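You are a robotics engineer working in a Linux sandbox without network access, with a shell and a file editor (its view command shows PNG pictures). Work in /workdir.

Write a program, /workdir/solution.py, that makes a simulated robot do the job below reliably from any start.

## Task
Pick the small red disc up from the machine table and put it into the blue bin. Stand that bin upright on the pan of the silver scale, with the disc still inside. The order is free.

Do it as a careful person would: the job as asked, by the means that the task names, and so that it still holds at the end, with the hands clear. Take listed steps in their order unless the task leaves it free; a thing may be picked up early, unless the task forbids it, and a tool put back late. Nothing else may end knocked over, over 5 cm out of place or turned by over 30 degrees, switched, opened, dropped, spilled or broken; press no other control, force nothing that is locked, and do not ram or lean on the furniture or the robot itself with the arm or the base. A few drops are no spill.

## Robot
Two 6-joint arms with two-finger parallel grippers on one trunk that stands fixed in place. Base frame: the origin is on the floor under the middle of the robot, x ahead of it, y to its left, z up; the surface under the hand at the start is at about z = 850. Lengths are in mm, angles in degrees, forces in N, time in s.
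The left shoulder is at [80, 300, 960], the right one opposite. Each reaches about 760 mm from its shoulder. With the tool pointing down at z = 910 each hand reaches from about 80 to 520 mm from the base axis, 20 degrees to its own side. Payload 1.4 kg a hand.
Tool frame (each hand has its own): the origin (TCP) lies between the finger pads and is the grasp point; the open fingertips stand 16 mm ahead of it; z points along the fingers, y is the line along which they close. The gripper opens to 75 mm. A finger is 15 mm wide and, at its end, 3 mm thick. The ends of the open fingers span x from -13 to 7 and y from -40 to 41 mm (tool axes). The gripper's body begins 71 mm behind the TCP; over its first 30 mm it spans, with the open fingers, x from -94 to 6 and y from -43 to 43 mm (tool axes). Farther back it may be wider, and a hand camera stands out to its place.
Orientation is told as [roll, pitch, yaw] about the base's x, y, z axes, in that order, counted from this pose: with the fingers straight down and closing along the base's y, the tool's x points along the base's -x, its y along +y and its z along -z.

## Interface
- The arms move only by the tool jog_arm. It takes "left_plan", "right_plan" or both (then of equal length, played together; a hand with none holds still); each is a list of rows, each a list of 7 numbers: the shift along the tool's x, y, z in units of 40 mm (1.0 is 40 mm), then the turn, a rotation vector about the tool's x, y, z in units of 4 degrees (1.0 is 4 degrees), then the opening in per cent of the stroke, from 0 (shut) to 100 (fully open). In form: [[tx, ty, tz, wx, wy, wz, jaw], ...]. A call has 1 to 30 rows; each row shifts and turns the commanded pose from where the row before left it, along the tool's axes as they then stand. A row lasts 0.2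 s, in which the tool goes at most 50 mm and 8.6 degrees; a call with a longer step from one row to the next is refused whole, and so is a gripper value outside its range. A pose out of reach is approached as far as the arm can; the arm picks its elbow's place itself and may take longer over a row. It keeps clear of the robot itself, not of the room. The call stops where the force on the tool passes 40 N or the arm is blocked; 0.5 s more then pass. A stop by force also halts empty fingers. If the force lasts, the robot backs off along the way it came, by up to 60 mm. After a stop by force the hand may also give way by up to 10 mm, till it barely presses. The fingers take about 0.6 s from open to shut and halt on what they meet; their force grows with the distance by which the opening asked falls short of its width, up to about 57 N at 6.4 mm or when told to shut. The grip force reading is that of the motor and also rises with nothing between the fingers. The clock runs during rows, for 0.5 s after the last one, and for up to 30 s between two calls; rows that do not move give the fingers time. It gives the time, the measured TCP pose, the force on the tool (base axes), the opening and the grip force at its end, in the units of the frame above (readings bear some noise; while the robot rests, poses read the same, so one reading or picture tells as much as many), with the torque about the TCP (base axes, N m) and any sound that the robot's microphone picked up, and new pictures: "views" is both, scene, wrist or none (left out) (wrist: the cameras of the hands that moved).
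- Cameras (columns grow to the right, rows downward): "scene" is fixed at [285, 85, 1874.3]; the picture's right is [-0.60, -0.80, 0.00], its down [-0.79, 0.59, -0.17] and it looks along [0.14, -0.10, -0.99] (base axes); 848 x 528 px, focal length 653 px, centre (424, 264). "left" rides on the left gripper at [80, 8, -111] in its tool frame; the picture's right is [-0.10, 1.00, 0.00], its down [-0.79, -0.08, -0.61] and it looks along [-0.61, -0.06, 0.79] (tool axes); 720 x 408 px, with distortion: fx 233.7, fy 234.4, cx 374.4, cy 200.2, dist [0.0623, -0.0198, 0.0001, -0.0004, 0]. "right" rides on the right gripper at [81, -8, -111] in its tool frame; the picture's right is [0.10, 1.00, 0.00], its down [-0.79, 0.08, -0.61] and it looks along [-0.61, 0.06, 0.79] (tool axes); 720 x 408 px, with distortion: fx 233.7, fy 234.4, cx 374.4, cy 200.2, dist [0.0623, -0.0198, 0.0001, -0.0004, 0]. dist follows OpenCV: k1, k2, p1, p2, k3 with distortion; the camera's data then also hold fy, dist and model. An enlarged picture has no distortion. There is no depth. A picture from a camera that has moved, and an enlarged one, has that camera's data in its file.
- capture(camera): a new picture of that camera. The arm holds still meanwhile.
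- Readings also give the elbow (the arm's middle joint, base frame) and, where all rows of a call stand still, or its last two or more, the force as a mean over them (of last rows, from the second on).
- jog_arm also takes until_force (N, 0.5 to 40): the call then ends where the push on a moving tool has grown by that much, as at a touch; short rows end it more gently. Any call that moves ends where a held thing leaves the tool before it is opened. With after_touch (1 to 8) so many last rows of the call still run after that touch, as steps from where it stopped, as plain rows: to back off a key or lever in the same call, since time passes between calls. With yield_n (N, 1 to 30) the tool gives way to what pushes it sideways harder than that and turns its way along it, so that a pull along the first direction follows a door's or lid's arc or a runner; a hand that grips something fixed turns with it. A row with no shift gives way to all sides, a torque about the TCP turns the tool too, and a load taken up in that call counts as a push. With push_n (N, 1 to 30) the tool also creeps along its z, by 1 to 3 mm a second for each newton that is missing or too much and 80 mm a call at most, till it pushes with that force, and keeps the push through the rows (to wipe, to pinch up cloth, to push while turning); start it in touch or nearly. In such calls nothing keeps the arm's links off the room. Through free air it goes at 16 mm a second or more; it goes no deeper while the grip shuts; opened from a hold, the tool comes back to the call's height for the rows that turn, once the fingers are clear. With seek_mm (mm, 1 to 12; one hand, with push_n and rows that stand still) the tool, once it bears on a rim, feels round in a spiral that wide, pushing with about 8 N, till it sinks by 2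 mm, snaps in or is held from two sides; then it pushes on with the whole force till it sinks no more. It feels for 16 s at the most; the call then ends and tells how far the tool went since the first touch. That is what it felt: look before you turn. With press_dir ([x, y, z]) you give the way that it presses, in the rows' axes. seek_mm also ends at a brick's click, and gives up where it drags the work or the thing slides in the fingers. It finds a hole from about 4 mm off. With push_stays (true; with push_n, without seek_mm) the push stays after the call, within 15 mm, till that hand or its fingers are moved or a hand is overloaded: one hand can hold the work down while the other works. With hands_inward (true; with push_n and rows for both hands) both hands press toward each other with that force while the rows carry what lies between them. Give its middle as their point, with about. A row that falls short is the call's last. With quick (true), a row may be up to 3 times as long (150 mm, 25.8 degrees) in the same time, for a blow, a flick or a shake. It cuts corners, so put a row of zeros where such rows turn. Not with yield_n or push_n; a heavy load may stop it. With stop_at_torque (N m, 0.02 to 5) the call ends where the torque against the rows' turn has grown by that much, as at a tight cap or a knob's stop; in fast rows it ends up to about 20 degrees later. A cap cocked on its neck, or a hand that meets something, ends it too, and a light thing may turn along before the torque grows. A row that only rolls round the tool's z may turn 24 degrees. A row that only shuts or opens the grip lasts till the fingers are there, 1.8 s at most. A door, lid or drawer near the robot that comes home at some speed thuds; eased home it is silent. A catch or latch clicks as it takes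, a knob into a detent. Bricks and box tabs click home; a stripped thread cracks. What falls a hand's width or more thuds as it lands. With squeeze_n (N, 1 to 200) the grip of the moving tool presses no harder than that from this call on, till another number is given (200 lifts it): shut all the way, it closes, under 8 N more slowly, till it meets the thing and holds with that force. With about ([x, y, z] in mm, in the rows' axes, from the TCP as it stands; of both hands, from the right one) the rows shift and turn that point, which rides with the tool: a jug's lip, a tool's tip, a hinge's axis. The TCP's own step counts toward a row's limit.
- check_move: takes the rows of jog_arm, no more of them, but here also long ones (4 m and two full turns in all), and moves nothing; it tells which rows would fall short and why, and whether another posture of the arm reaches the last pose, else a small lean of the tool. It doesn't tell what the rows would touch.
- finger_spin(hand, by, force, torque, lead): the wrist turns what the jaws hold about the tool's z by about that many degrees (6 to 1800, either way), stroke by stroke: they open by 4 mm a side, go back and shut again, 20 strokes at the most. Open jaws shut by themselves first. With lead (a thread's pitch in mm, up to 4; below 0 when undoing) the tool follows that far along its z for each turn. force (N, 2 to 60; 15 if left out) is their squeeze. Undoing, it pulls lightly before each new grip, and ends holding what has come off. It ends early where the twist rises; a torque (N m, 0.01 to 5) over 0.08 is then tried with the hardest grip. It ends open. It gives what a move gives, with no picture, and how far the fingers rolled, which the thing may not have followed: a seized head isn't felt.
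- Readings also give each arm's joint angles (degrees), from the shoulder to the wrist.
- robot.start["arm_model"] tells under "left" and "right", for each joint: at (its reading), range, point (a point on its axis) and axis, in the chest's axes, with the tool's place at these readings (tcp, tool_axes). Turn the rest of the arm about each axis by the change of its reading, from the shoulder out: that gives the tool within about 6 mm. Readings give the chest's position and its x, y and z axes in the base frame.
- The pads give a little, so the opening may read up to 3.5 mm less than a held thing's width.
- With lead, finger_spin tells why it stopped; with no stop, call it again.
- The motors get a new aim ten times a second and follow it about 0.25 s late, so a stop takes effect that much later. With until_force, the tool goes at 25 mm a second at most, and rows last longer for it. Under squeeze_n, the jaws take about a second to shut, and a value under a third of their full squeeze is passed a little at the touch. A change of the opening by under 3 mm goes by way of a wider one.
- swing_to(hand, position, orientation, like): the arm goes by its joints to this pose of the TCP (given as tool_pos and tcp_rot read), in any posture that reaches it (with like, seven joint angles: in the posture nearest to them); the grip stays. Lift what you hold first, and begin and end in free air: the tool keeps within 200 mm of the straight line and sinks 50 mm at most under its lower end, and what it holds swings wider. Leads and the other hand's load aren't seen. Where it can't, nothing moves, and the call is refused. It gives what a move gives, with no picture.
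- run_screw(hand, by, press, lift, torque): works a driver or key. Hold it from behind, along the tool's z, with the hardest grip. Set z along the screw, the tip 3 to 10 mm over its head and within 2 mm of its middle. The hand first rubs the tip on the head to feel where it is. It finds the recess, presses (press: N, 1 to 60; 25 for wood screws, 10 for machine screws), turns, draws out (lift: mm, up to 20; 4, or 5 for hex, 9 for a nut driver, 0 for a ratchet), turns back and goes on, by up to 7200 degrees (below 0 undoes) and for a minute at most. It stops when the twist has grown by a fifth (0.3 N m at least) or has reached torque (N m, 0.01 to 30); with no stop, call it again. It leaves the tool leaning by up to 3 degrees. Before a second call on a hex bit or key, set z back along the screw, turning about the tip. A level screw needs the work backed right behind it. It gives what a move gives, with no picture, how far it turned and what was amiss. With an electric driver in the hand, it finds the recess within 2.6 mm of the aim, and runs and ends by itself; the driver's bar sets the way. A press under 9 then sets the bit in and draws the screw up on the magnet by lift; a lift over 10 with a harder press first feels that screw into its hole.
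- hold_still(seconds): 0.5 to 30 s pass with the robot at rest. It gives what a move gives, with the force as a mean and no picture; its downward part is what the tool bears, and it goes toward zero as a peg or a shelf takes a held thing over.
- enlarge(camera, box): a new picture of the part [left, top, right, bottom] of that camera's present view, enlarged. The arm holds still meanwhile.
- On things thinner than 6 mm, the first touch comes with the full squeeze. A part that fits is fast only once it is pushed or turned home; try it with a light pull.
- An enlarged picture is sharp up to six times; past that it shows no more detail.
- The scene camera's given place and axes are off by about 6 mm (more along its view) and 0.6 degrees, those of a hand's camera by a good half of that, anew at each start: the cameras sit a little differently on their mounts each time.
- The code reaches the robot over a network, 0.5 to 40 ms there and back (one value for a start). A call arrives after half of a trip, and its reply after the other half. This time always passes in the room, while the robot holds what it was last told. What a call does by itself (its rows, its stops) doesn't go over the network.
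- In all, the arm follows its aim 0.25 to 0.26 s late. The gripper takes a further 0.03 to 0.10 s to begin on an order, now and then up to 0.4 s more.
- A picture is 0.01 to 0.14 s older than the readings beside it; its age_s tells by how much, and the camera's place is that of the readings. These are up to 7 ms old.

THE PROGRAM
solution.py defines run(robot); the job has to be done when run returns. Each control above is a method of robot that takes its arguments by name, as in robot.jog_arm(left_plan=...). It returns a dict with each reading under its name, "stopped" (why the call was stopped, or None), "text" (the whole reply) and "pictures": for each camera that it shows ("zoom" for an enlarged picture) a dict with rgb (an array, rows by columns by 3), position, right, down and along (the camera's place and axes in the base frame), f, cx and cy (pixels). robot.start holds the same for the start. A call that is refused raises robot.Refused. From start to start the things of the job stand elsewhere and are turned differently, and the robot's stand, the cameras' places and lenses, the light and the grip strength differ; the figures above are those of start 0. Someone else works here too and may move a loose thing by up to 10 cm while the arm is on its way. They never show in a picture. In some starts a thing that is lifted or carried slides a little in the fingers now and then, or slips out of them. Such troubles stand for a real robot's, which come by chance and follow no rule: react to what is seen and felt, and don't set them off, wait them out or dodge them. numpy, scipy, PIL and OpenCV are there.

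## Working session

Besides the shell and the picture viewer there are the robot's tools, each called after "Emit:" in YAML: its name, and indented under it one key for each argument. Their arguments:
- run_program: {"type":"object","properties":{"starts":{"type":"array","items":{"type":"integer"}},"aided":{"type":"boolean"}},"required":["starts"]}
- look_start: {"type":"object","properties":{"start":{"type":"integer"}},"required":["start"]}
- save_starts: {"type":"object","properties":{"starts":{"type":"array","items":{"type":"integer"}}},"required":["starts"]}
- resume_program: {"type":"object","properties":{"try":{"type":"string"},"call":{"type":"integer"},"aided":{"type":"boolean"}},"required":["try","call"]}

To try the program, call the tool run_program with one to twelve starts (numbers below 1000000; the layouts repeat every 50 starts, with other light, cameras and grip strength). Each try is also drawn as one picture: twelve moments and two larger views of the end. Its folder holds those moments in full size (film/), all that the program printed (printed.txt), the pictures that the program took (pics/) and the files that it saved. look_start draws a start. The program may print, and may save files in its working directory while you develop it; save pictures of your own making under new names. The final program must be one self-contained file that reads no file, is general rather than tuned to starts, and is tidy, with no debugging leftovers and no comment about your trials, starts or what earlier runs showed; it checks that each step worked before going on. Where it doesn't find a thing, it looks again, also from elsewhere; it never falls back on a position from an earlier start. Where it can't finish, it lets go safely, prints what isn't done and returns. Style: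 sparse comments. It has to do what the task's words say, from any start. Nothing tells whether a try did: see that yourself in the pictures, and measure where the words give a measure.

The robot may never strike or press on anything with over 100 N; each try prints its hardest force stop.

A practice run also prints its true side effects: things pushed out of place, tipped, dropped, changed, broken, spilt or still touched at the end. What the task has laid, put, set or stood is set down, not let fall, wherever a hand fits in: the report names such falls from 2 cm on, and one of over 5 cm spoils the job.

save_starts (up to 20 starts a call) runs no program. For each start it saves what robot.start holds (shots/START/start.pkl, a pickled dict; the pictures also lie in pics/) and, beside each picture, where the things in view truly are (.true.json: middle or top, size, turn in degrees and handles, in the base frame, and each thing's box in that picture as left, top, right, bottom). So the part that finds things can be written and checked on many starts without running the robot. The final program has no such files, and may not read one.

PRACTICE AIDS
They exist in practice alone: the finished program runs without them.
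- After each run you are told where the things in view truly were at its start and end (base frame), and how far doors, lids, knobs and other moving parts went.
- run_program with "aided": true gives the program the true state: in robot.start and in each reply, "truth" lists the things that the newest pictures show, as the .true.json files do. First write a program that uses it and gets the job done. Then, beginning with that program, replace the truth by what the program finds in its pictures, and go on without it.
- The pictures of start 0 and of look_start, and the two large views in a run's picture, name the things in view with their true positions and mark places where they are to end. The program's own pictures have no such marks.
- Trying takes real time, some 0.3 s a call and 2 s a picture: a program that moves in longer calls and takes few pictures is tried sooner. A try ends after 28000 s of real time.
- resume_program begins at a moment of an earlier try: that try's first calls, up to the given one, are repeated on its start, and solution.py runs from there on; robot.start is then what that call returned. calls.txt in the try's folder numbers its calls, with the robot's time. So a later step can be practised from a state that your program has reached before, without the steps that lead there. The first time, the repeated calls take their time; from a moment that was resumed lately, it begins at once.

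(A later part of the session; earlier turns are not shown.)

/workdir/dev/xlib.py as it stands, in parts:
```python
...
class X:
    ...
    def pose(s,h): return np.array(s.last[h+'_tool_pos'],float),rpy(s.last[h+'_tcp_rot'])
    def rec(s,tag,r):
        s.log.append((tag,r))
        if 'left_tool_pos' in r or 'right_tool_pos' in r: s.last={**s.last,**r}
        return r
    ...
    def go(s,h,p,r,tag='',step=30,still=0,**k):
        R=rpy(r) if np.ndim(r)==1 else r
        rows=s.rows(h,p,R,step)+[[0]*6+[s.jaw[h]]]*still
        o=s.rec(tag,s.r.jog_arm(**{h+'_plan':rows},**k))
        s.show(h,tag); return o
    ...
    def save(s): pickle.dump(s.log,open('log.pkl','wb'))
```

View /workdir/pics/a.png

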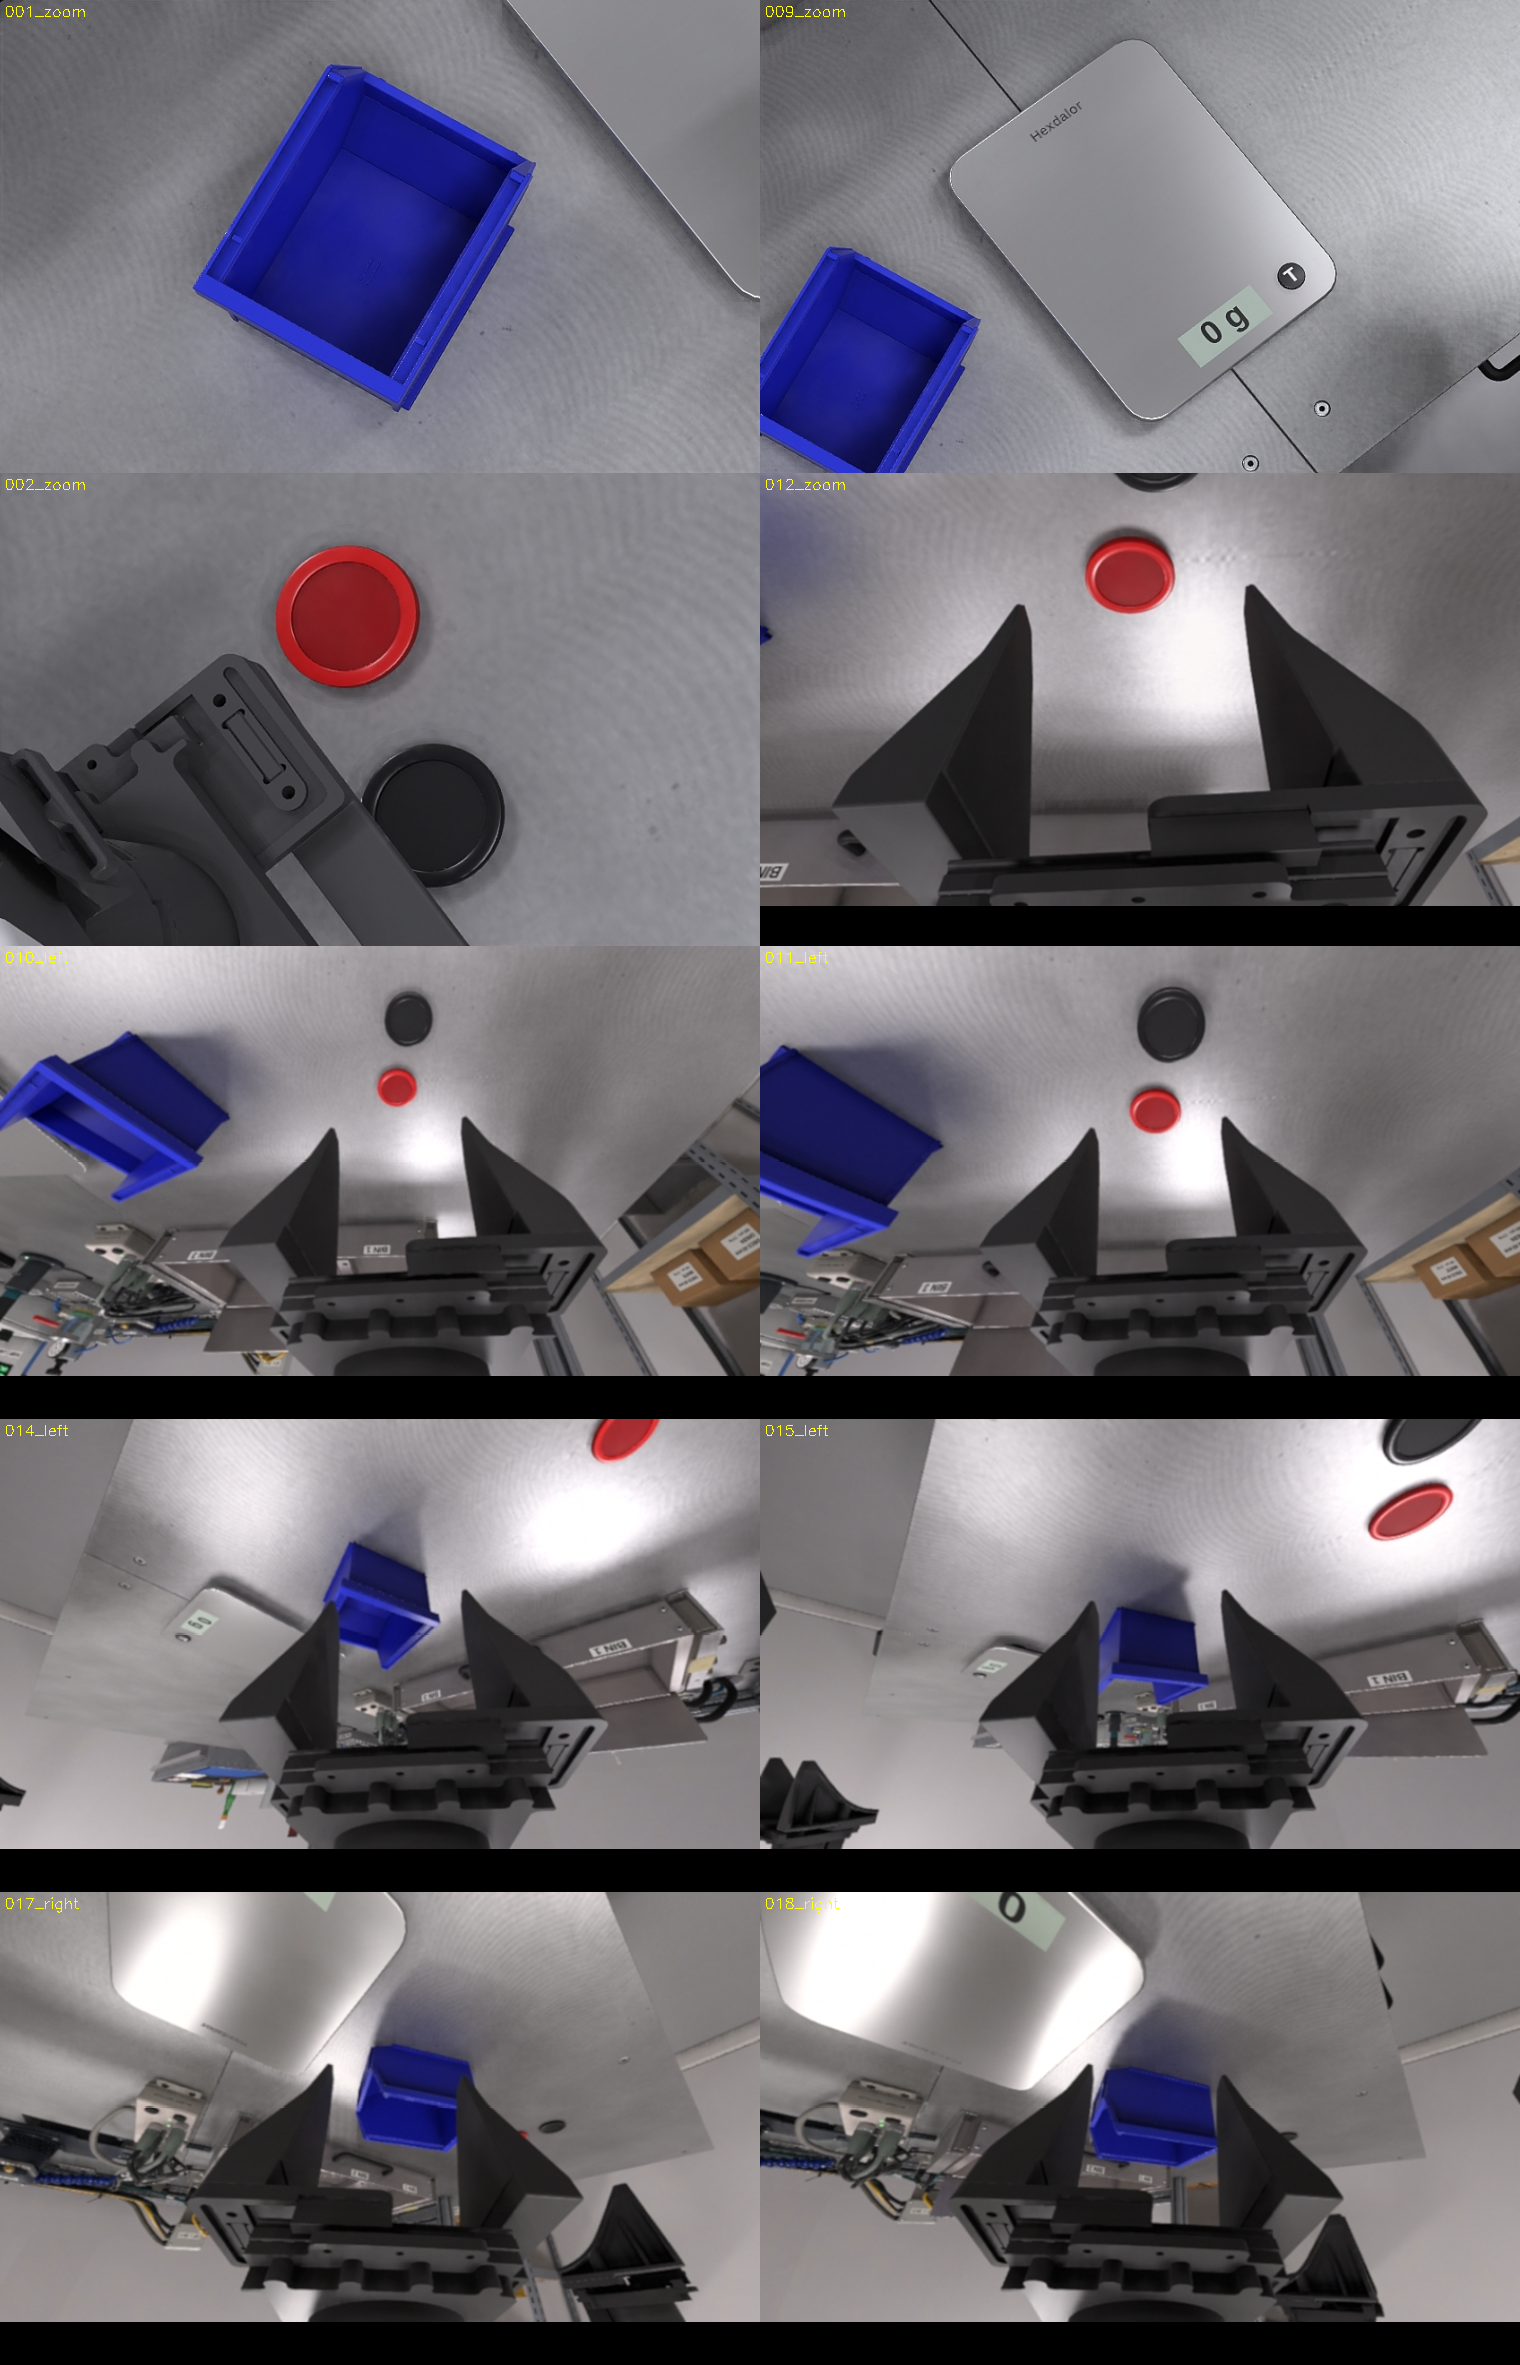

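```bash
cd /workdir; cat > dev/e2.py <<'E'
def project(pic,P):
    d=np.asarray(P,float)-pic['position']; z=d@pic['along']
    return np.stack([pic['cx']+pic['f']*(d@pic['right'])/z,pic['cy']+pic['f']*(d@pic['down'])/z],-1)
def run(robot):
    x=X(robot)
    T={t['name']:t for t in robot.start['truth']}
    c=np.array(T['blue bin']['centre'])
    def zoom(cam,pic):
        u=project(pic,c); r=pic['f']*85/((c-pic['position'])@pic['along'])
        x.rec('zoom',robot.enlarge(camera=cam,box=[int(max(0,u[0]-r)),int(max(0,u[1]-r*.8)),int(u[0]+r),int(u[1]+r*.8)]))
    zoom('scene',robot.start['pictures']['scene'])
    x.go('right',[308,-300,1000],[0,0,0]); x.go('left',[400,300,1000],[0,0,0])
    for h,sg in(('left',1),('right',-1)):
        x.go(h,[400,sg*250,1020],[0,-10,0])
        for d,z,pit,yaw in ((60,1010,-30,-sg*35),(-40,1030,-35,-sg*35),(130,960,-40,-sg*35)):
            a=np.radians(yaw)
            p=[c[0]-d*np.cos(a),c[1]-d*np.sin(a),z]
            o=x.go(h,p,[0,pit,yaw],views='wrist'); zoom(h,o['pictures'][h])
        x.go(h,[350,sg*300,1020],[0,-10,0])
    x.save()
E
cat dev/xlib.py dev/e2.py > solution.py
```

```text
(no output)
```

Emit:
run_program:
  starts: [0,15]
  aided: true

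```text
start 0: the program ran to its end; ended at 20 s after 19 calls; force stops 0; side effects: none; picture: runs/004_start0/film.png
truly, at the start (base frame, mm): red disc middle [510.0, 232.0, 852.0], turned 101.0 degrees; blue bin middle [514.0, -27.0, 889.0], turned 23.0 degrees; parts scale pan top [508.0, -235.0, 868.0], turned -90.0 degrees; black disc middle [450.0, 245.0, 852.0], turned -90.0 degrees; parts scale tare button middle [404.0, -290.0, 869.0], slid to -0.0 (shut 0.0, open 2.0); parts scale middle [490.0, -235.0, 859.0], turned -90.0 degrees; top machine drawer middle [429.0, -645.0, 692.0], slid to 0.0 (shut 0.0, open 360.0); first cupboard door middle [309.0, 331.0, 470.0], turned to 0.0 degrees (shut 0.0, open 110.0)
truly, at the end (base frame, mm): red disc middle [510.0, 232.0, 852.0], turned 101.0 degrees; blue bin middle [514.0, -27.0, 889.0], turned 23.0 degrees; parts scale pan top [508.0, -235.0, 868.0], turned -90.0 degrees; parts scale tare button middle [404.0, -290.0, 869.0], slid to -0.0 (shut 0.0, open 2.0); parts scale middle [490.0, -235.0, 859.0], turned -90.0 degrees; black disc middle [450.0, 245.0, 852.0], turned -90.0 degrees
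truly, parts that move: parts scale tare button slides from 0 (shut) to 2 (open) mm: -0 at the start, -0 to -0 on the way, -0 at the end; top machine drawer slides from 0 (shut) to 360 (open) mm: 0 at the start, 0 to 0 on the way, 0 at the end; first cupboard door turns from 0 (shut) to 110 (open) degrees: 0 at the start, 0 to 0 on the way, 0 at the end; bin drawer slides from 0 (shut) to 170 (open) mm: 0 at the start, 0 to 0 on the way, 0 at the end
 t 1.5 cmd [ 308. -300. 1000.] [0. 0. 0.] got [306.9, -301.8, 996.3] [-0.2, 0.5, 0.0] F [-1.1, -0.2, -2.8] M [0.01, -0.04, -0.01] op 74.8 0.1 None
 t 2.8 cmd [ 400.  300. 1000.] [0. 0. 0.] got [398.8, 300.5, 998.1] [-0.2, -0.2, 0.0] F [-8.3, 1.6, -6.1] M [-0.06, -0.17, -0.02] op 74.9 0.0 None
 t 3.7 cmd [ 400.  250. 1020.] [  0. -10.   0.] got [399.5, 249.8, 1018.5] [-0.4, -9.5, -0.1] F [3.1, 0.7, 0.2] M [-0.03, 0.04, -0.03] op 74.9 0.1 None
 t 6.0 cmd [ 464.9    7.4 1010. ] [  0. -30. -35.] got [463.5, 11.6, 1013.8] [0.0, -30.2, -34.4] F [0.2, -0.2, -0.1] M [0.08, 0.01, 0.08] op 74.9 0.0 None
 t 7.2 cmd [ 546.8  -49.9 1030. ] [ -0. -35. -35.] got [501.5, -15.7, 1027.0] [0.1, -33.7, -34.5] F [-3.8, 3.4, -0.3] M [-0.04, -0.04, 0.04] op 74.9 0.0 None
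 t 9.2 cmd [407.5  47.6 960. ] [  0. -40. -35.] got [359.7, 80.9, 957.3] [0.3, -36.6, -34.7] F [4.2, -3.3, 1.5] M [0.07, 0.01, 0.05] op 74.9 0.1 None
 t 11.6 cmd [ 350.  300. 1020.] [  0. -10.   0.] got [300.0, 331.6, 1026.2] [1.3, -7.7, -0.3] F [1.7, -0.5, 1.0] M [-0.06, -0.01, 0.06] op 74.9 0.1 None
 t 12.9 cmd [ 400. -250. 1020.] [  0. -10.   0.] got [398.7, -251.5, 1020.3] [0.2, -10.2, -0.1] F [-3.6, -2.3, -0.7] M [0.03, 0.02, 0.09] op 74.8 0.1 None
 t 14.9 cmd [ 464.9  -61.4 1010. ] [  0. -30.  35.] got [462.9, -65.3, 1012.3] [-0.1, -30.1, 34.4] F [1.1, 1.1, 0.8] M [-0.06, 0.07, -0.1] op 74.8 0.1 None
 t 16.2 cmd [ 546.8   -4.1 1030. ] [  0. -35.  35.] got [528.1, -21.1, 1027.2] [-0.5, -34.2, 35.2] F [-3.8, -2.3, 0.0] M [0.05, -0.1, 0.06] op 74.8 0.2 None
 t 18.2 cmd [ 407.5 -101.6  960. ] [ -0. -40.  35.] got [388.5, -116.4, 958.3] [-0.4, -38.5, 34.9] F [6.3, 3.9, 2.1] M [-0.06, 0.08, -0.04] op 74.8 0.2 None
 t 20.4 cmd [ 350. -300. 1020.] [  0. -10.   0.] got [327.8, -314.0, 1021.6] [-0.6, -9.5, 0.6] F [-0.1, 1.0, -0.8] M [0.04, -0.05, -0.04] op 74.8 0.2 None

start 15: the program ran to its end; ended at 21 s after 19 calls; force stops 0; side effects: none; picture: runs/004_start15/film.png
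truly, at the start (base frame, mm): red disc middle [470.0, 139.0, 852.0], turned 128.0 degrees; blue bin middle [477.0, 14.0, 889.0], turned -61.0 degrees; parts scale pan top [597.0, -210.0, 868.0], turned -90.0 degrees; parts scale tare button middle [493.0, -265.0, 869.0], slid to -0.0 (shut 0.0, open 2.0); black disc middle [539.0, 270.0, 852.0], turned -90.0 degrees; parts scale middle [579.0, -210.0, 859.0], turned -90.0 degrees; first cupboard door middle [359.0, 231.0, 470.0], turned to 0.0 degrees (shut 0.0, open 110.0); second cupboard door middle [359.0, -141.0, 470.0], turned to 0.0 degrees (shut 0.0, open 110.0)
truly, at the end (base frame, mm): red disc middle [470.0, 139.0, 852.0], turned 128.0 degrees; blue bin middle [477.0, 14.0, 889.0], turned -61.0 degrees; parts scale pan top [597.0, -210.0, 868.0], turned -90.0 degrees; parts scale tare button middle [493.0, -265.0, 869.0], slid to -0.0 (shut 0.0, open 2.0); black disc middle [539.0, 270.0, 852.0], turned -90.0 degrees; parts scale middle [579.0, -210.0, 859.0], turned -90.0 degrees
truly, parts that move: parts scale tare button slides from 0 (shut) to 2 (open) mm: -0 at the start, -0 to -0 on the way, -0 at the end; first cupboard door turns from 0 (shut) to 110 (open) degrees: 0 at the start, 0 to 0 on the way, 0 at the end; second cupboard door turns from 0 (shut) to 110 (open) degrees: 0 at the start, 0 to 0 on the way, 0 at the end; bin drawer slides from 0 (shut) to 170 (open) mm: 0 at the start, 0 to 0 on the way, 0 at the end
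 t 1.7 cmd [ 308. -300. 1000.] [0. 0. 0.] got [307.2, -300.7, 996.2] [-0.1, 0.6, 0.1] F [2.5, -0.4, -1.5] M [-0.02, -0.05, 0.01] op 74.8 0.0 None
 t 3.0 cmd [ 400.  300. 1000.] [0. 0. 0.] got [398.8, 299.2, 995.6] [-0.3, 0.4, -0.2] F [0.7, -0.2, -0.8] M [-0.06, 0.01, 0.06] op 75.0 0.1 None
 t 3.9 cmd [ 400.  250. 1020.] [  0. -10.   0.] got [402.5, 250.3, 1015.8] [-0.2, -9.6, -0.4] F [3.6, -0.2, 1.7] M [-0.07, 0.02, -0.11] op 75.0 0.1 None
 t 6.0 cmd [ 427.9   48.4 1010. ] [  0. -30. -35.] got [425.3, 50.4, 1010.9] [-0.1, -29.8, -34.5] F [3.2, -1.4, 2.1] M [0.06, 0.13, 0.07] op 75.0 0.1 None
 t 7.4 cmd [ 509.8   -8.9 1030. ] [ -0. -35. -35.] got [510.5, -7.9, 1024.5] [0.0, -34.2, -34.6] F [1.0, -0.9, 0.0] M [-0.02, 0.0, 0.09] op 75.0 0.1 None
 t 9.4 cmd [370.5  88.6 960. ] [  0. -40. -35.] got [368.9, 91.2, 954.4] [0.0, -39.0, -34.9] F [0.7, -0.2, 0.4] M [0.03, 0.02, -0.04] op 75.0 0.0 None
 t 11.7 cmd [ 350.  300. 1020.] [  0. -10.   0.] got [349.3, 299.5, 1020.0] [-0.1, -10.1, 0.0] F [-3.7, 0.2, -4.7] M [-0.06, -0.09, -0.06] op 75.0 0.1 None
 t 13.0 cmd [ 400. -250. 1020.] [  0. -10.   0.] got [396.3, -251.3, 1020.6] [0.3, -9.7, 0.2] F [-4.9, -0.7, -0.9] M [0.04, 0.1, 0.05] op 74.8 0.0 None
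 t 15.1 cmd [ 427.9  -20.4 1010. ] [  0. -30.  35.] got [425.3, -24.1, 1011.8] [0.3, -29.9, 34.6] F [-7.4, -5.8, -3.3] M [0.03, 0.01, -0.06] op 74.8 0.0 None
 t 16.5 cmd [ 509.8   36.9 1030. ] [  0. -35.  35.] got [496.6, 27.4, 1032.1] [0.2, -35.1, 34.7] F [-3.5, -2.6, -0.4] M [0.01, -0.04, -0.04] op 74.8 0.1 None
 t 18.6 cmd [370.5 -60.6 960. ] [ -0. -40.  35.] got [357.6, -70.3, 956.3] [0.3, -38.5, 34.9] F [4.8, 3.2, 1.3] M [-0.08, 0.1, 0.01] op 74.8 0.1 None
 t 20.9 cmd [ 350. -300. 1020.] [  0. -10.   0.] got [335.5, -308.5, 1019.8] [-0.1, -9.4, -0.1] F [-4.8, 0.9, -3.9] M [0.04, -0.08, -0.01] op 74.8 0.1 None
```

```bash
cd /workdir; cat > dev/binv.py <<'E'
import sys,cv2,numpy as np,glob
fs=sorted(glob.glob('runs/004_start0/pics/*zoom.png'))+sorted(glob.glob('runs/004_start15/pics/*zoom.png'))
ims=[]
for f in fs:
    im=cv2.imread(f); h,w=im.shape[:2]
    im=im[:,w//2-h*5//8:w//2+h*5//8]
    b=im[:,:,0].astype(float); m=(im[:,:,0].astype(int)-im[:,:,2])>35
    lo,hi=np.percentile(b[m],[1,99.5])
    g=np.clip((b-lo)/(hi-lo),0,1)**.8*255
    o=im.copy(); o[m]=np.stack([np.full_like(g,255)*(.4+.6*g/255),g,g],-1)[m]
    if 'scene' not in f and h<500: o=o[::-1,::-1]
    ims.append(cv2.resize(o,(450,360)))
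ims=[ims[i] for i in (0,1,3,4,5,6,7,8,10,11,12,13)]
cv2.imwrite('pics/a.png',np.vstack([np.hstack(ims[i:i+3]) for i in range(0,12,3)]))
E
python3 dev/binv.py
```

```text
(no output)
```

View /workdir/pics/a.png

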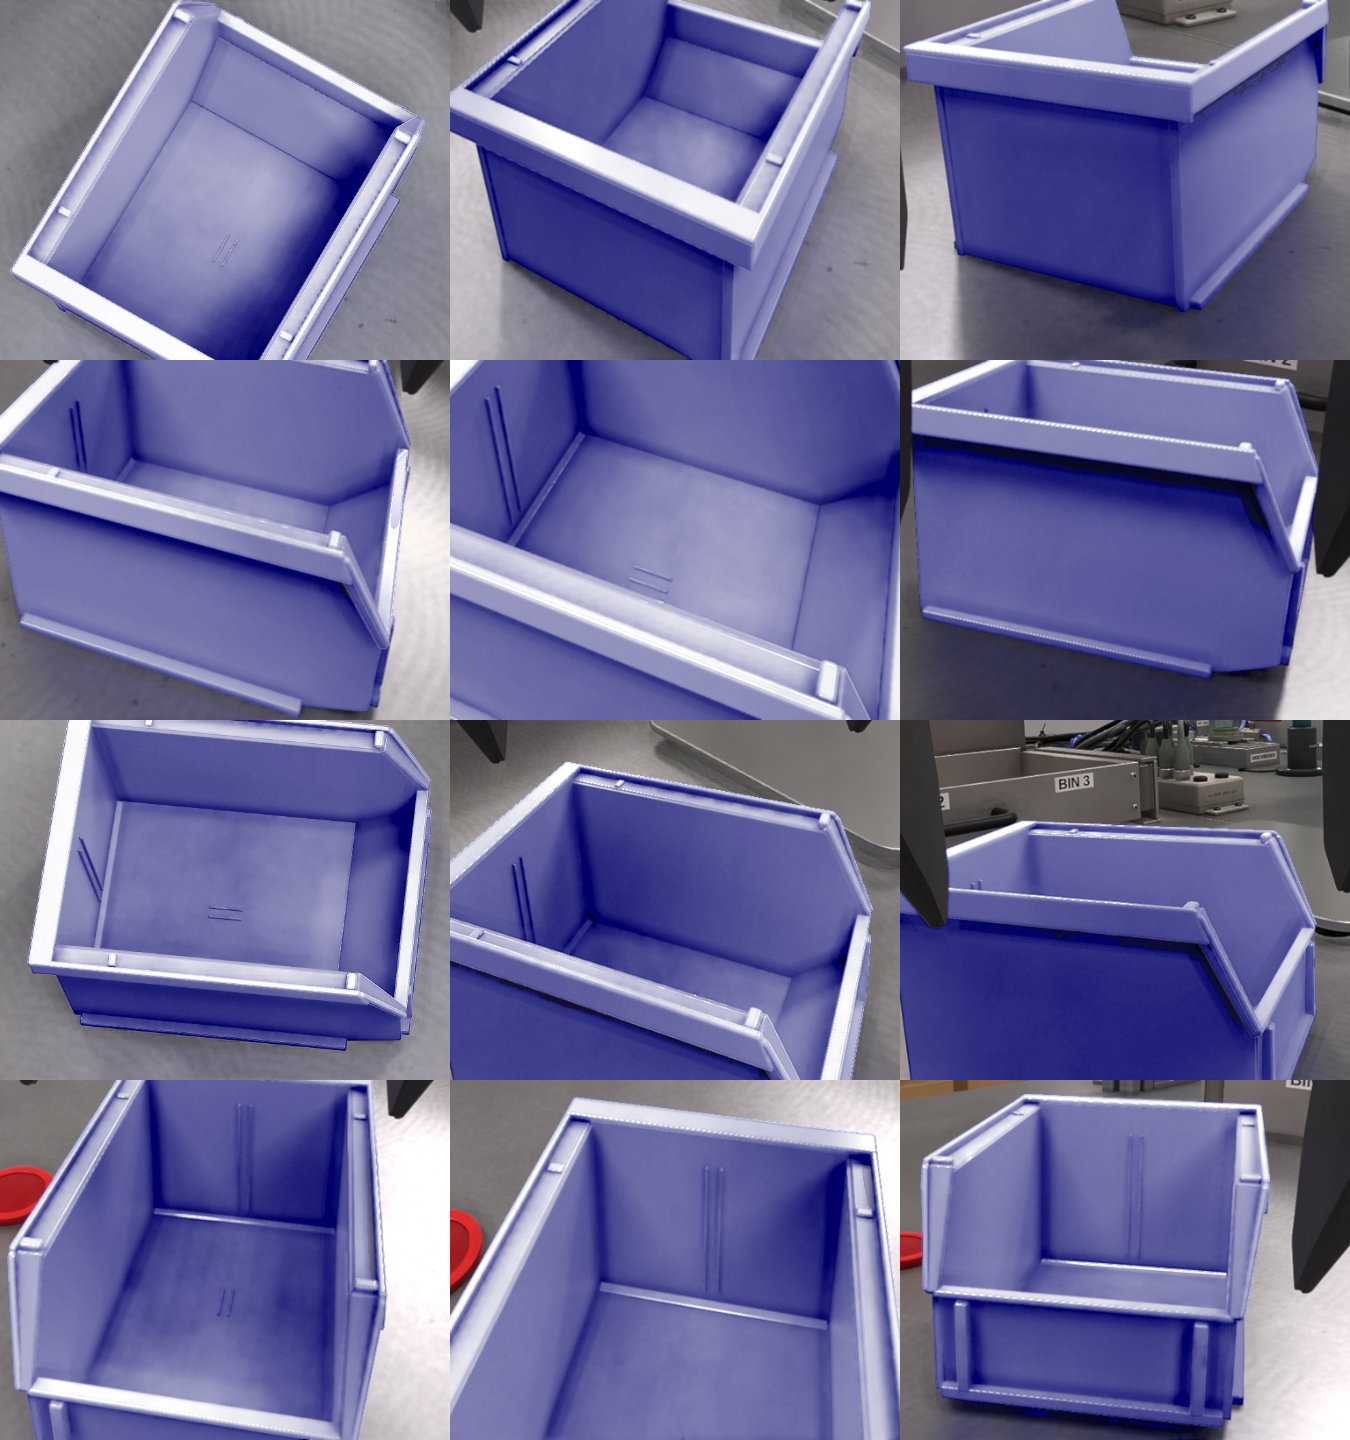

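```bash
cd /workdir; cat > dev/e3.py <<'E'
def project(pic,P):
    d=np.asarray(P,float)-pic['position']; z=d@pic['along']
    return np.stack([pic['cx']+pic['f']*(d@pic['right'])/z,pic['cy']+pic['f']*(d@pic['down'])/z],-1)
def run(robot):
    x=X(robot); S=robot.start['pictures']['scene']
    def zoom(h,half=150):
        p,R=x.pose(h); c=p+R@[-10,0,-85]
        u=project(S,c); r=S['f']*half/((c-S['position'])@S['along'])
        o=robot.enlarge(camera='scene',box=[int(max(0,u[0]-r)),int(max(0,u[1]-r*.85)),int(u[0]+r),int(u[1]+r*.85)])
        o['pose']=(p,R); x.rec('zoom',o)
    x.go('right',[308,-300,1000],[0,0,0]); x.go('left',[400,300,1000],[0,0,0])
    x.go('right',[250,-450,1000],[0,0,-30])
    x.go('left',[480,200,1100],[0,-50,-20])
    p=np.array([500,130,1130.])
    v=p+[-80,40,0]-S['position']; v/=np.linalg.norm(v)
    z=np.array([np.cos(.4),-np.sin(.4),0]); z-=v*(z@v); z/=np.linalg.norm(z)
    R=np.stack([v,np.cross(z,v),z],1)
    x.go('left',p,R); zoom('left')
    x.jaw['left']=53; x.go('left',p,R,still=4); zoom('left')
    x.jaw['left']=100
    R2=R@Rot.from_euler('z',90,degrees=True).as_matrix()
    x.go('left',p,R2); zoom('left'); zoom('left',70)
    x.go('left',p,R)
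    R2=R@Rot.from_euler('z',-90,degrees=True).as_matrix()
    x.go('left',p,R2); zoom('left')
    x.jaw['left']=0; x.go('left',p,R,still=4,views='wrist'); zoom('left')
    x.save()
E
cat dev/xlib.py dev/e3.py > solution.py
```

```text
(no output)
```

Emit:
run_program:
  starts: [0]

```text
start 0: the program ran to its end; ended at 26 s after 16 calls; force stops 0; side effects: none; picture: runs/005_start0/film.png
truly, at the start (base frame, mm): red disc middle [510.0, 232.0, 852.0], turned 101.0 degrees; blue bin middle [514.0, -27.0, 889.0], turned 23.0 degrees; parts scale pan top [508.0, -235.0, 868.0], turned -90.0 degrees; black disc middle [450.0, 245.0, 852.0], turned -90.0 degrees; parts scale tare button middle [404.0, -290.0, 869.0], slid to -0.0 (shut 0.0, open 2.0); parts scale middle [490.0, -235.0, 859.0], turned -90.0 degrees; top machine drawer middle [429.0, -645.0, 692.0], slid to 0.0 (shut 0.0, open 360.0); first cupboard door middle [309.0, 331.0, 470.0], turned to 0.0 degrees (shut 0.0, open 110.0)
truly, at the end (base frame, mm): red disc middle [510.0, 232.0, 852.0], turned 101.0 degrees; blue bin middle [514.0, -27.0, 889.0], turned 23.0 degrees; parts scale pan top [508.0, -235.0, 868.0], turned -90.0 degrees; parts scale tare button middle [404.0, -290.0, 869.0], slid to -0.0 (shut 0.0, open 2.0); black disc middle [450.0, 245.0, 852.0], turned -90.0 degrees; parts scale middle [490.0, -235.0, 859.0], turned -90.0 degrees; masking tape strip middle [850.0, 274.0, 915.0], turned -90.0 degrees; top machine drawer middle [429.0, -645.0, 692.0], slid to 0.0 (shut 0.0, open 360.0); bin drawer middle [869.0, 50.0, 884.0], slid to 0.0 (shut 0.0, open 170.0)
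truly, parts that move: parts scale tare button slides from 0 (shut) to 2 (open) mm: -0 at the start, -0 to -0 on the way, -0 at the end; top machine drawer slides from 0 (shut) to 360 (open) mm: 0 at the start, 0 to 0 on the way, 0 at the end; first cupboard door turns from 0 (shut) to 110 (open) degrees: 0 at the start, 0 to 0 on the way, 0 at the end; bin drawer slides from 0 (shut) to 170 (open) mm: 0 at the start, 0 to 0 on the way, 0 at the end
 t 1.4 cmd [ 308. -300. 1000.] [0. 0. 0.] got [306.5, -302.0, 994.7] [-0.2, 0.8, -0.2] F [-0.2, -0.3, -2.9] M [0.01, -0.04, 0.02] op 74.8 0.1 None
 t 2.7 cmd [ 400.  300. 1000.] [0. 0. 0.] got [398.7, 300.0, 998.2] [-0.2, -0.2, 0.0] F [-7.4, 0.6, -5.8] M [-0.05, -0.12, 0.02] op 74.9 0.0 None
 t 4.5 cmd [ 250. -450. 1000.] [  0.   0. -30.] got [248.0, -451.2, 999.8] [-0.1, -0.3, -30.0] F [-3.0, 3.9, -2.7] M [-0.1, 0.0, -0.01] op 74.8 0.1 None
 t 6.8 cmd [ 480.  200. 1100.] [ -0. -50. -20.] got [480.6, 202.8, 1098.3] [-0.2, -49.5, -19.3] F [0.1, -0.6, -0.1] M [0.04, 0.1, 0.08] op 74.9 0.2 None
 t 9.1 cmd [ 500.  130. 1130.] [ 124.3  -77.9 -147.8] got [500.0, 131.6, 1133.8] [126.9, -77.9, -150.0] F [2.7, 0.3, 2.0] M [-0.03, 0.05, -0.02] op 74.9 0.0 None
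 t 10.9 cmd [ 500.  130. 1130.] [ 124.3  -77.9 -147.8] got [500.0, 131.4, 1133.6] [125.8, -77.7, -149.0] F [1.2, 0.3, 2.7] M [-0.01, 0.06, 0.02] op 40.0 0.0 None
 t 14.6 cmd [ 500.  130. 1130.] [  96.9   10.  -112.9] got [500.2, 131.5, 1134.8] [97.3, 9.7, -112.9] F [3.2, -1.2, 0.9] M [-0.05, 0.02, 0.01] op 75.0 0.1 None
 t 18.4 cmd [ 500.  130. 1130.] [ 124.3  -77.9 -147.8] got [500.4, 128.6, 1122.9] [120.0, -78.2, -143.5] F [1.3, -0.6, 0.5] M [0.1, 0.07, -0.04] op 75.0 0.0 None
 t 21.9 cmd [ 500.  130. 1130.] [-96.9 -10.   67.1] got [500.2, 129.3, 1134.2] [-97.5, -10.5, 67.5] F [-0.3, -0.2, -0.3] M [0.04, -0.12, 0.0] op 75.0 0.0 None
 t 26.3 cmd [ 500.  130. 1130.] [ 124.3  -77.9 -147.8] got [500.8, 131.0, 1124.0] [122.2, -78.5, -145.7] F [1.6, 0.4, -1.4] M [-0.04, 0.01, -0.04] op 0.0 42.7 None
```

```bash
cd /workdir; cat > dev/grip.py <<'E'
import pickle,numpy as np,cv2
L=pickle.load(open('runs/005_start0/log.pkl','rb'))
Z=[o for t,o in L if t=='zoom']
def project(pic,P):
    d=np.asarray(P,float)-pic['position']; z=d@pic['along']
    return np.stack([pic['cx']+pic['f']*(d@pic['right'])/z,pic['cy']+pic['f']*(d@pic['down'])/z],-1)
ims=[]
k=2.2
for o,ax,off in zip([Z[i] for i in(0,1,2,4)],(1,1,0,0),(-30,-30,0,0)):
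    pic=o['pictures']['zoom']; p,R=o['pose']
    a=np.arange(-120,120,1/k); z=np.arange(-200,40,1/k); A,Zz=np.meshgrid(a,z)
    Q=np.zeros(A.shape+(3,)); Q[...,ax]=A; Q[...,2]=Zz; Q[...,1-ax]=off
    u=project(pic,p+Q@R.T).astype(np.float32)
    im=cv2.remap(pic['rgb'][:,:,::-1].copy(),u[...,0],u[...,1],cv2.INTER_LINEAR)
    im=(255*(im/255.)**.6).astype(np.uint8)
    g=im.copy()
    for v in range(-120,121,20):
        cv2.line(g,(int((v+120)*k),0),(int((v+120)*k),999),(0,255,255) if v else (0,0,255),1); cv2.putText(im,str(v),(int((v+120)*k)+1,12),0,.35,(0,0,255),1)
    for v in range(-200,41,20):
        cv2.line(g,(0,int((v+200)*k)),(999,int((v+200)*k)),(0,255,255) if v else (0,0,255),1); cv2.putText(im,str(v),(1,int((v+200)*k)-2),0,.35,(0,0,255),1)
    ims.append(cv2.addWeighted(im,.75,g,.25,0))
cv2.imwrite('pics/a.png',np.vstack([np.hstack(ims[:2]),np.hstack(ims[2:])]))
E
python3 dev/grip.py
```

```text
(no output)
```

View /workdir/pics/a.png

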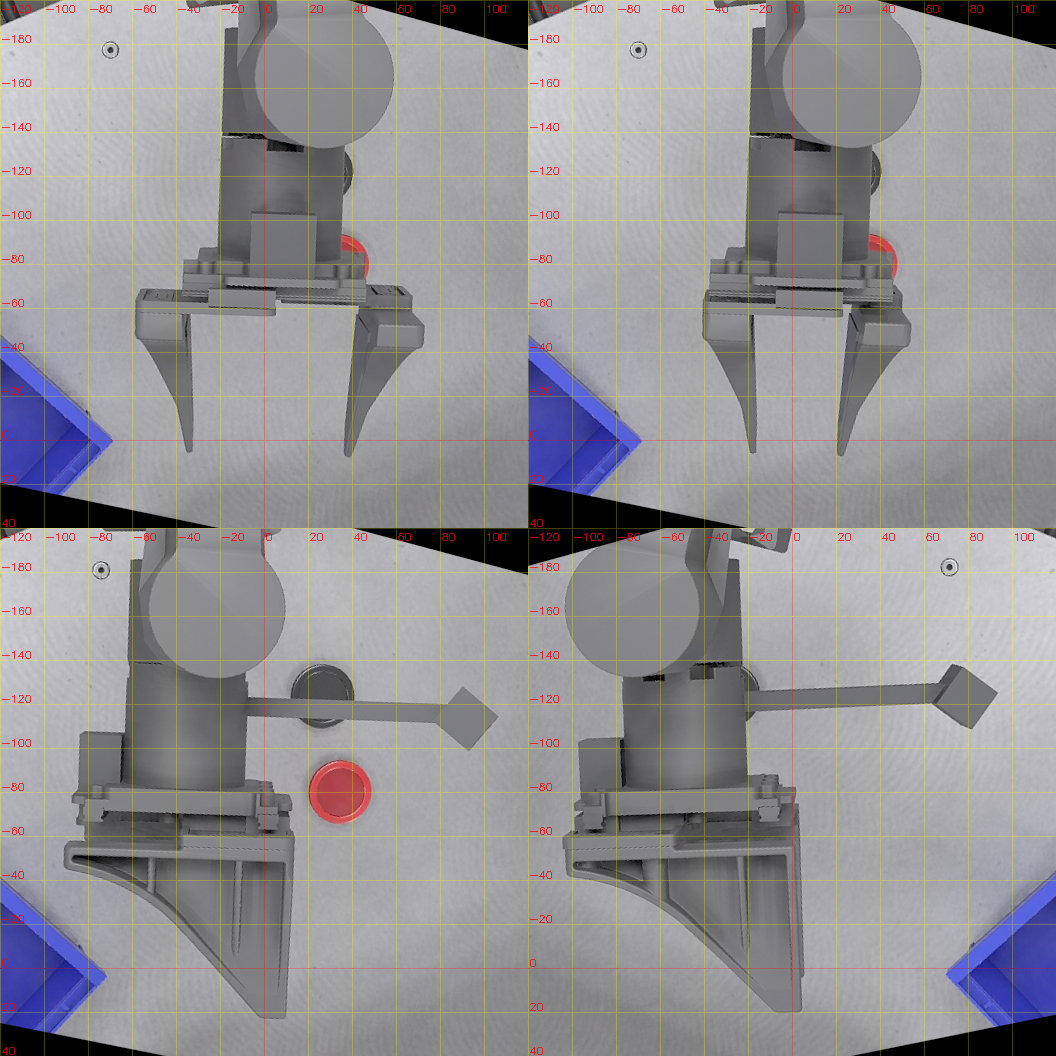

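```bash
cd /workdir; cat > dev/fitshape.py <<'E'
import pickle,numpy as np,cv2,json
from scipy.optimize import least_squares
from scipy.spatial.transform import Rotation as Rot
def project(pic,P):
    d=np.asarray(P,float)-pic['position']; z=d@pic['along']
    return np.stack([pic['cx']+pic['f']*(d@pic['right'])/z,pic['cy']+pic['f']*(d@pic['down'])/z],-1)
def prism(x0,x1,prof): return np.array([(x,y,z) for x in(x0,x1) for y,z in prof],float)
N=dict(wo=45,yb=57,zt=76,zl=65,yf1=-52,yf2=-65,zf=42,zr=17,yr=-37,xs=51,xr=49.5,z1=2,z2=5,yr2=54,yr3=-37,yl=-56,yf3=-66.5,xf=45,zf2=40,zr2=17,yf4=-64)
def shape(q):
    globals().update(q); wi=wo-2
    side=[prism(wi,wo,[(yb,0),(yb,zt),(yf1,zt),(yf2,zf),(yr,0)]),
      prism(wi,52.5,[(66.5,zt),(66.5,zl),(yl,zl),(yf1,zt)]),
      prism(wi,xs,[(yf1,zt),(yf2,zf),(yf2+4,zf),(yf1+8,zl)])]
    out=side+[s*[-1,1,1] for s in side]
    out+=[prism(-wo,wo,[(yb,0),(yb,zt),(yb-2,zt),(yb-2,0)]),prism(-52.5,52.5,[(66.5,zt),(66.5,zl),(yb-2,zl),(yb-2,zt)]),
      prism(-wo,wo,[(yb,0),(yb,zf2),(yf4,zf2),(yf4,zr),(yr,0)]),prism(-xr,xr,[(yr3,z1),(yr3,z2),(yr2,z2),(yr2,z1)])]
    return out
def sdist(pic,pieces,R,t,pts):
    best=np.full(len(pts),1e9)
    for v in pieces:
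        u=project(pic,v@R.T+t); h=u[cv2.convexHull(u.astype(np.float32),returnPoints=False)[:,0]]
        e=np.roll(h,-1,0)-h; n=np.stack([e[:,1],-e[:,0]],1); n/=np.linalg.norm(n,axis=1)[:,None]+1e-9
        best=np.minimum(best,(pts@n.T-(h*n).sum(1)).max(1))
    return best
def blue(rgb):
    f=cv2.GaussianBlur(rgb.astype(np.float32),(0,0),.8)
    return (f[...,2]-np.maximum(f[...,0],f[...,1]))/(f[...,2]+12)>.42
def contour(m,n=300):
    c=max(cv2.findContours(m.astype(np.uint8),cv2.RETR_EXTERNAL,cv2.CHAIN_APPROX_NONE)[0],key=cv2.contourArea)[:,0].astype(float)
    c=c[(c[:,0]>2)&(c[:,1]>2)&(c[:,0]<m.shape[1]-3)&(c[:,1]<m.shape[0]-3)]
    return c[np.linspace(0,len(c)-1,n).astype(int)]+.5
if __name__=='__main__':
    V=[]
    for r in('004_start0','004_start15'):
        L=pickle.load(open(f'runs/{r}/log.pkl','rb')); T={t['name']:t for t in L[0][1]['truth']}['blue bin']
        Z=[o['pictures']['zoom'] for t,o in L if t=='zoom']
        for i,pic in enumerate(Z):
            if i in(2,5): continue
            V.append((pic,contour(blue(pic['rgb'])),Rot.from_euler('z',T['yaw'],degrees=True).as_matrix(),np.array([*T['centre'][:2],850.])))
    keys=list(N); n=len(keys)
    def pose(v,x): return Rot.from_rotvec(np.radians(x[3:])).as_matrix()@v[2],v[3]+x[:3]
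    def res(v,P,x): return sdist(v[0],P,*pose(v,x),v[1])*np.linalg.norm(v[3]-v[0]['position'])/v[0]['f']
    P=shape(N); X=[]
    for v in V:
        x=np.zeros(6)
        for sc in(5,1): x=least_squares(lambda x:np.r_[res(v,P,x),x/10],x,loss='cauchy',f_scale=sc).x
        X.append(x)
    x0=np.r_[[N[k] for k in keys],np.ravel(X)]
    def f(x):
        P=shape(dict(zip(keys,x[:n])))
        return np.concatenate([res(v,P,x[n+6*i:n+6*i+6]) for i,v in enumerate(V)]+[(x[:n]-x0[:n])*.3,x[n:]*.05])
    s=least_squares(f,x0,loss='cauchy',f_scale=.5,max_nfev=40)
    q=dict(zip(keys,s.x[:n])); print({k:round(float(a),1) for k,a in q.items()}); P=shape(q); ims=[]
    for i,v in enumerate(V):
        x=s.x[n+6*i:n+6*i+6]; r=res(v,P,x); R,t=pose(v,x)
        print(i,np.round(x,1),np.median(abs(r)).round(2),(abs(r)>1).mean().round(2))
        im=(255*(v[0]['rgb'][:,:,::-1]/255.)**.6).astype(np.uint8)
        for p in P:
            u=project(v[0],p@R.T+t)-.5; cv2.polylines(im,[cv2.convexHull((u*16).astype(np.int32))],True,(0,255,255),1,cv2.LINE_AA,4)
        h,w=im.shape[:2]; ims.append(cv2.resize(im[:,w//2-h*5//8:w//2+h*5//8],(500,400)))
    ims=[ims[i] for i in(0,2,4,5,7,9)]
    cv2.imwrite('pics/a.png',np.vstack([np.hstack(ims[:3]),np.hstack(ims[3:])]))
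E
time python3 dev/fitshape.py
```

```text
{'wo': 45.7, 'yb': 60.0, 'zt': 75.2, 'zl': 65.8, 'yf1': -51.3, 'yf2': -64.8, 'zf': 41.7, 'zr': 6.6, 'yr': -48.9, 'xs': 49.7, 'xr': 49.7, 'z1': -1.2, 'z2': -0.9, 'yr2': 56.8, 'yr3': -57.6, 'yl': -53.2, 'yf3': -66.5, 'xf': 45.0, 'zf2': 40.0, 'zr2': 17.0, 'yf4': -66.0}
0 [ -6.3   1.8 -14.4  -1.6   0.3  -0.1] 0.1 0.05
1 [ 14.1 -18.2  16.9  -1.8  -4.9  -1.5] 0.36 0.38
2 [  6.2 -13.6  21.7  -0.4  -5.5  -0.3] 0.32 0.14
3 [ 9.5 10.9 18.7  2.1 -3.6 -0.3] 0.22 0.25
4 [ 0.9  0.4 20.   1.2 -2.9 -1.2] 0.2 0.09
5 [-3.9 -6.  21.5 -2.8 -1.3  0.3] 0.12 0.13
6 [-9.3 15.4 -7.9  4.6  3.2 -0.5] 0.23 0.1
7 [ -6.3  11.5 -16.8   3.7   2.5   0.8] 0.28 0.21
8 [ 4.3  1.5  8.7 -2.  -3.7  1.2] 0.34 0.25
9 [ 3.   5.   7.7  1.1 -6.2  0.9] 0.43 0.31
real	0m47.762s
user	0m50.456s
sys	0m0.371s
```

View /workdir/pics/a.png

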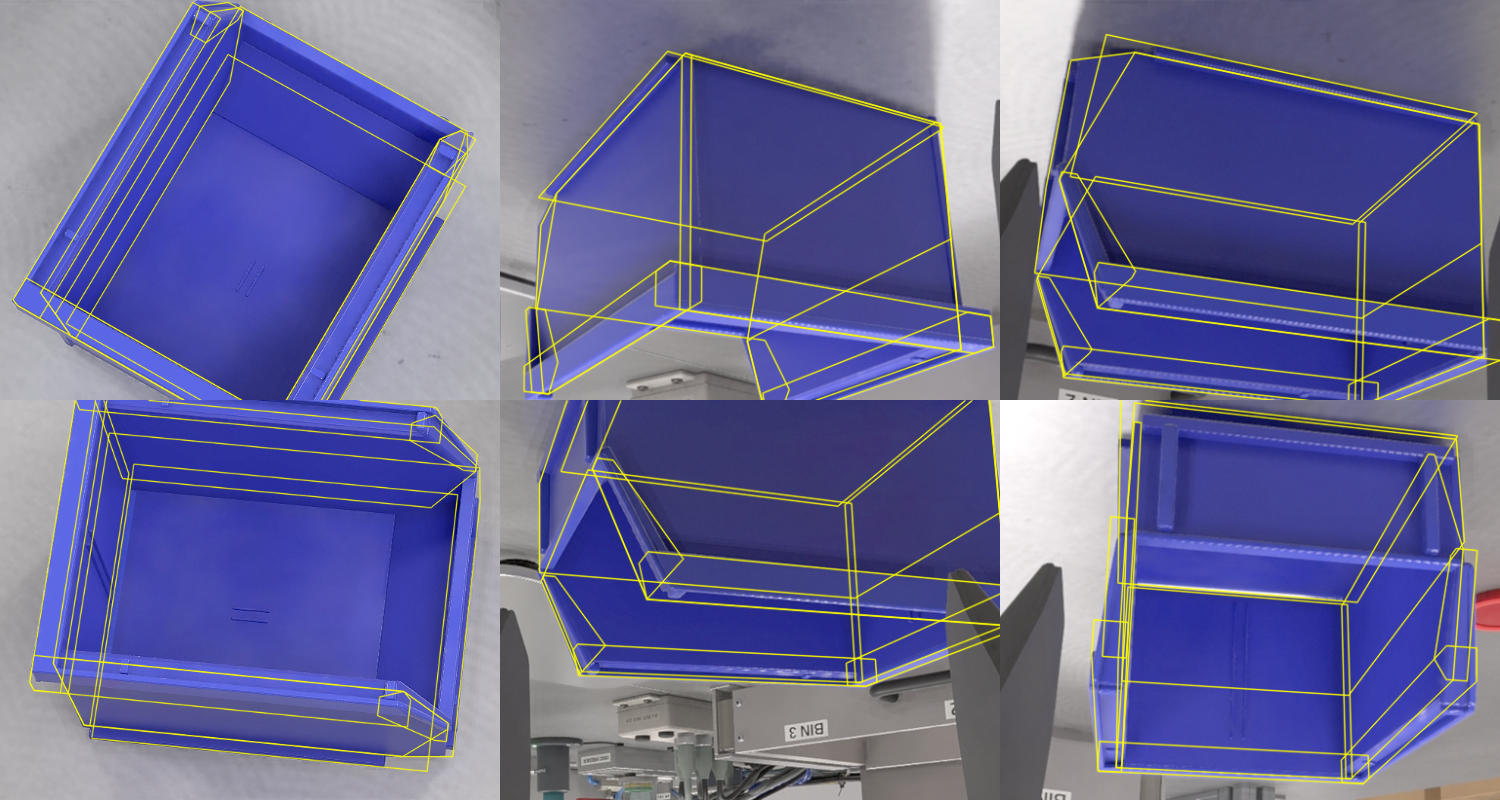

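```bash
cd /workdir; cat > dev/ratio.py <<'E'
import sys,cv2,numpy as np,glob
fs=sorted(glob.glob('runs/004_start0/pics/*zoom.png'))+sorted(glob.glob('runs/004_start15/pics/*zoom.png'))
ims=[]
for f in [fs[i] for i in(3,6,7,10,13,1)]:
    im=cv2.imread(f); h,w=im.shape[:2]
    f=cv2.GaussianBlur(im[:,:,::-1].astype(np.float32),(0,0),.8)
    r=(f[...,2]-np.maximum(f[...,0],f[...,1]))/(f[...,2]+4)
    o=cv2.applyColorMap((np.clip(np.floor(r*10)/9,0,1)*255).astype(np.uint8),cv2.COLORMAP_JET)
    ims.append(cv2.resize(o[:,w//2-h*5//8:w//2+h*5//8],(375,300)))
bar=cv2.applyColorMap((np.repeat(np.arange(10),112)[None].repeat(20,0)/9*255).astype(np.uint8),cv2.COLORMAP_JET)
bar=cv2.resize(bar,(1125,20))
cv2.imwrite('pics/a.png',np.vstack([np.hstack(ims[:3]),np.hstack(ims[3:]),bar]))
E
python3 dev/ratio.py
```

```text
(no output)
```

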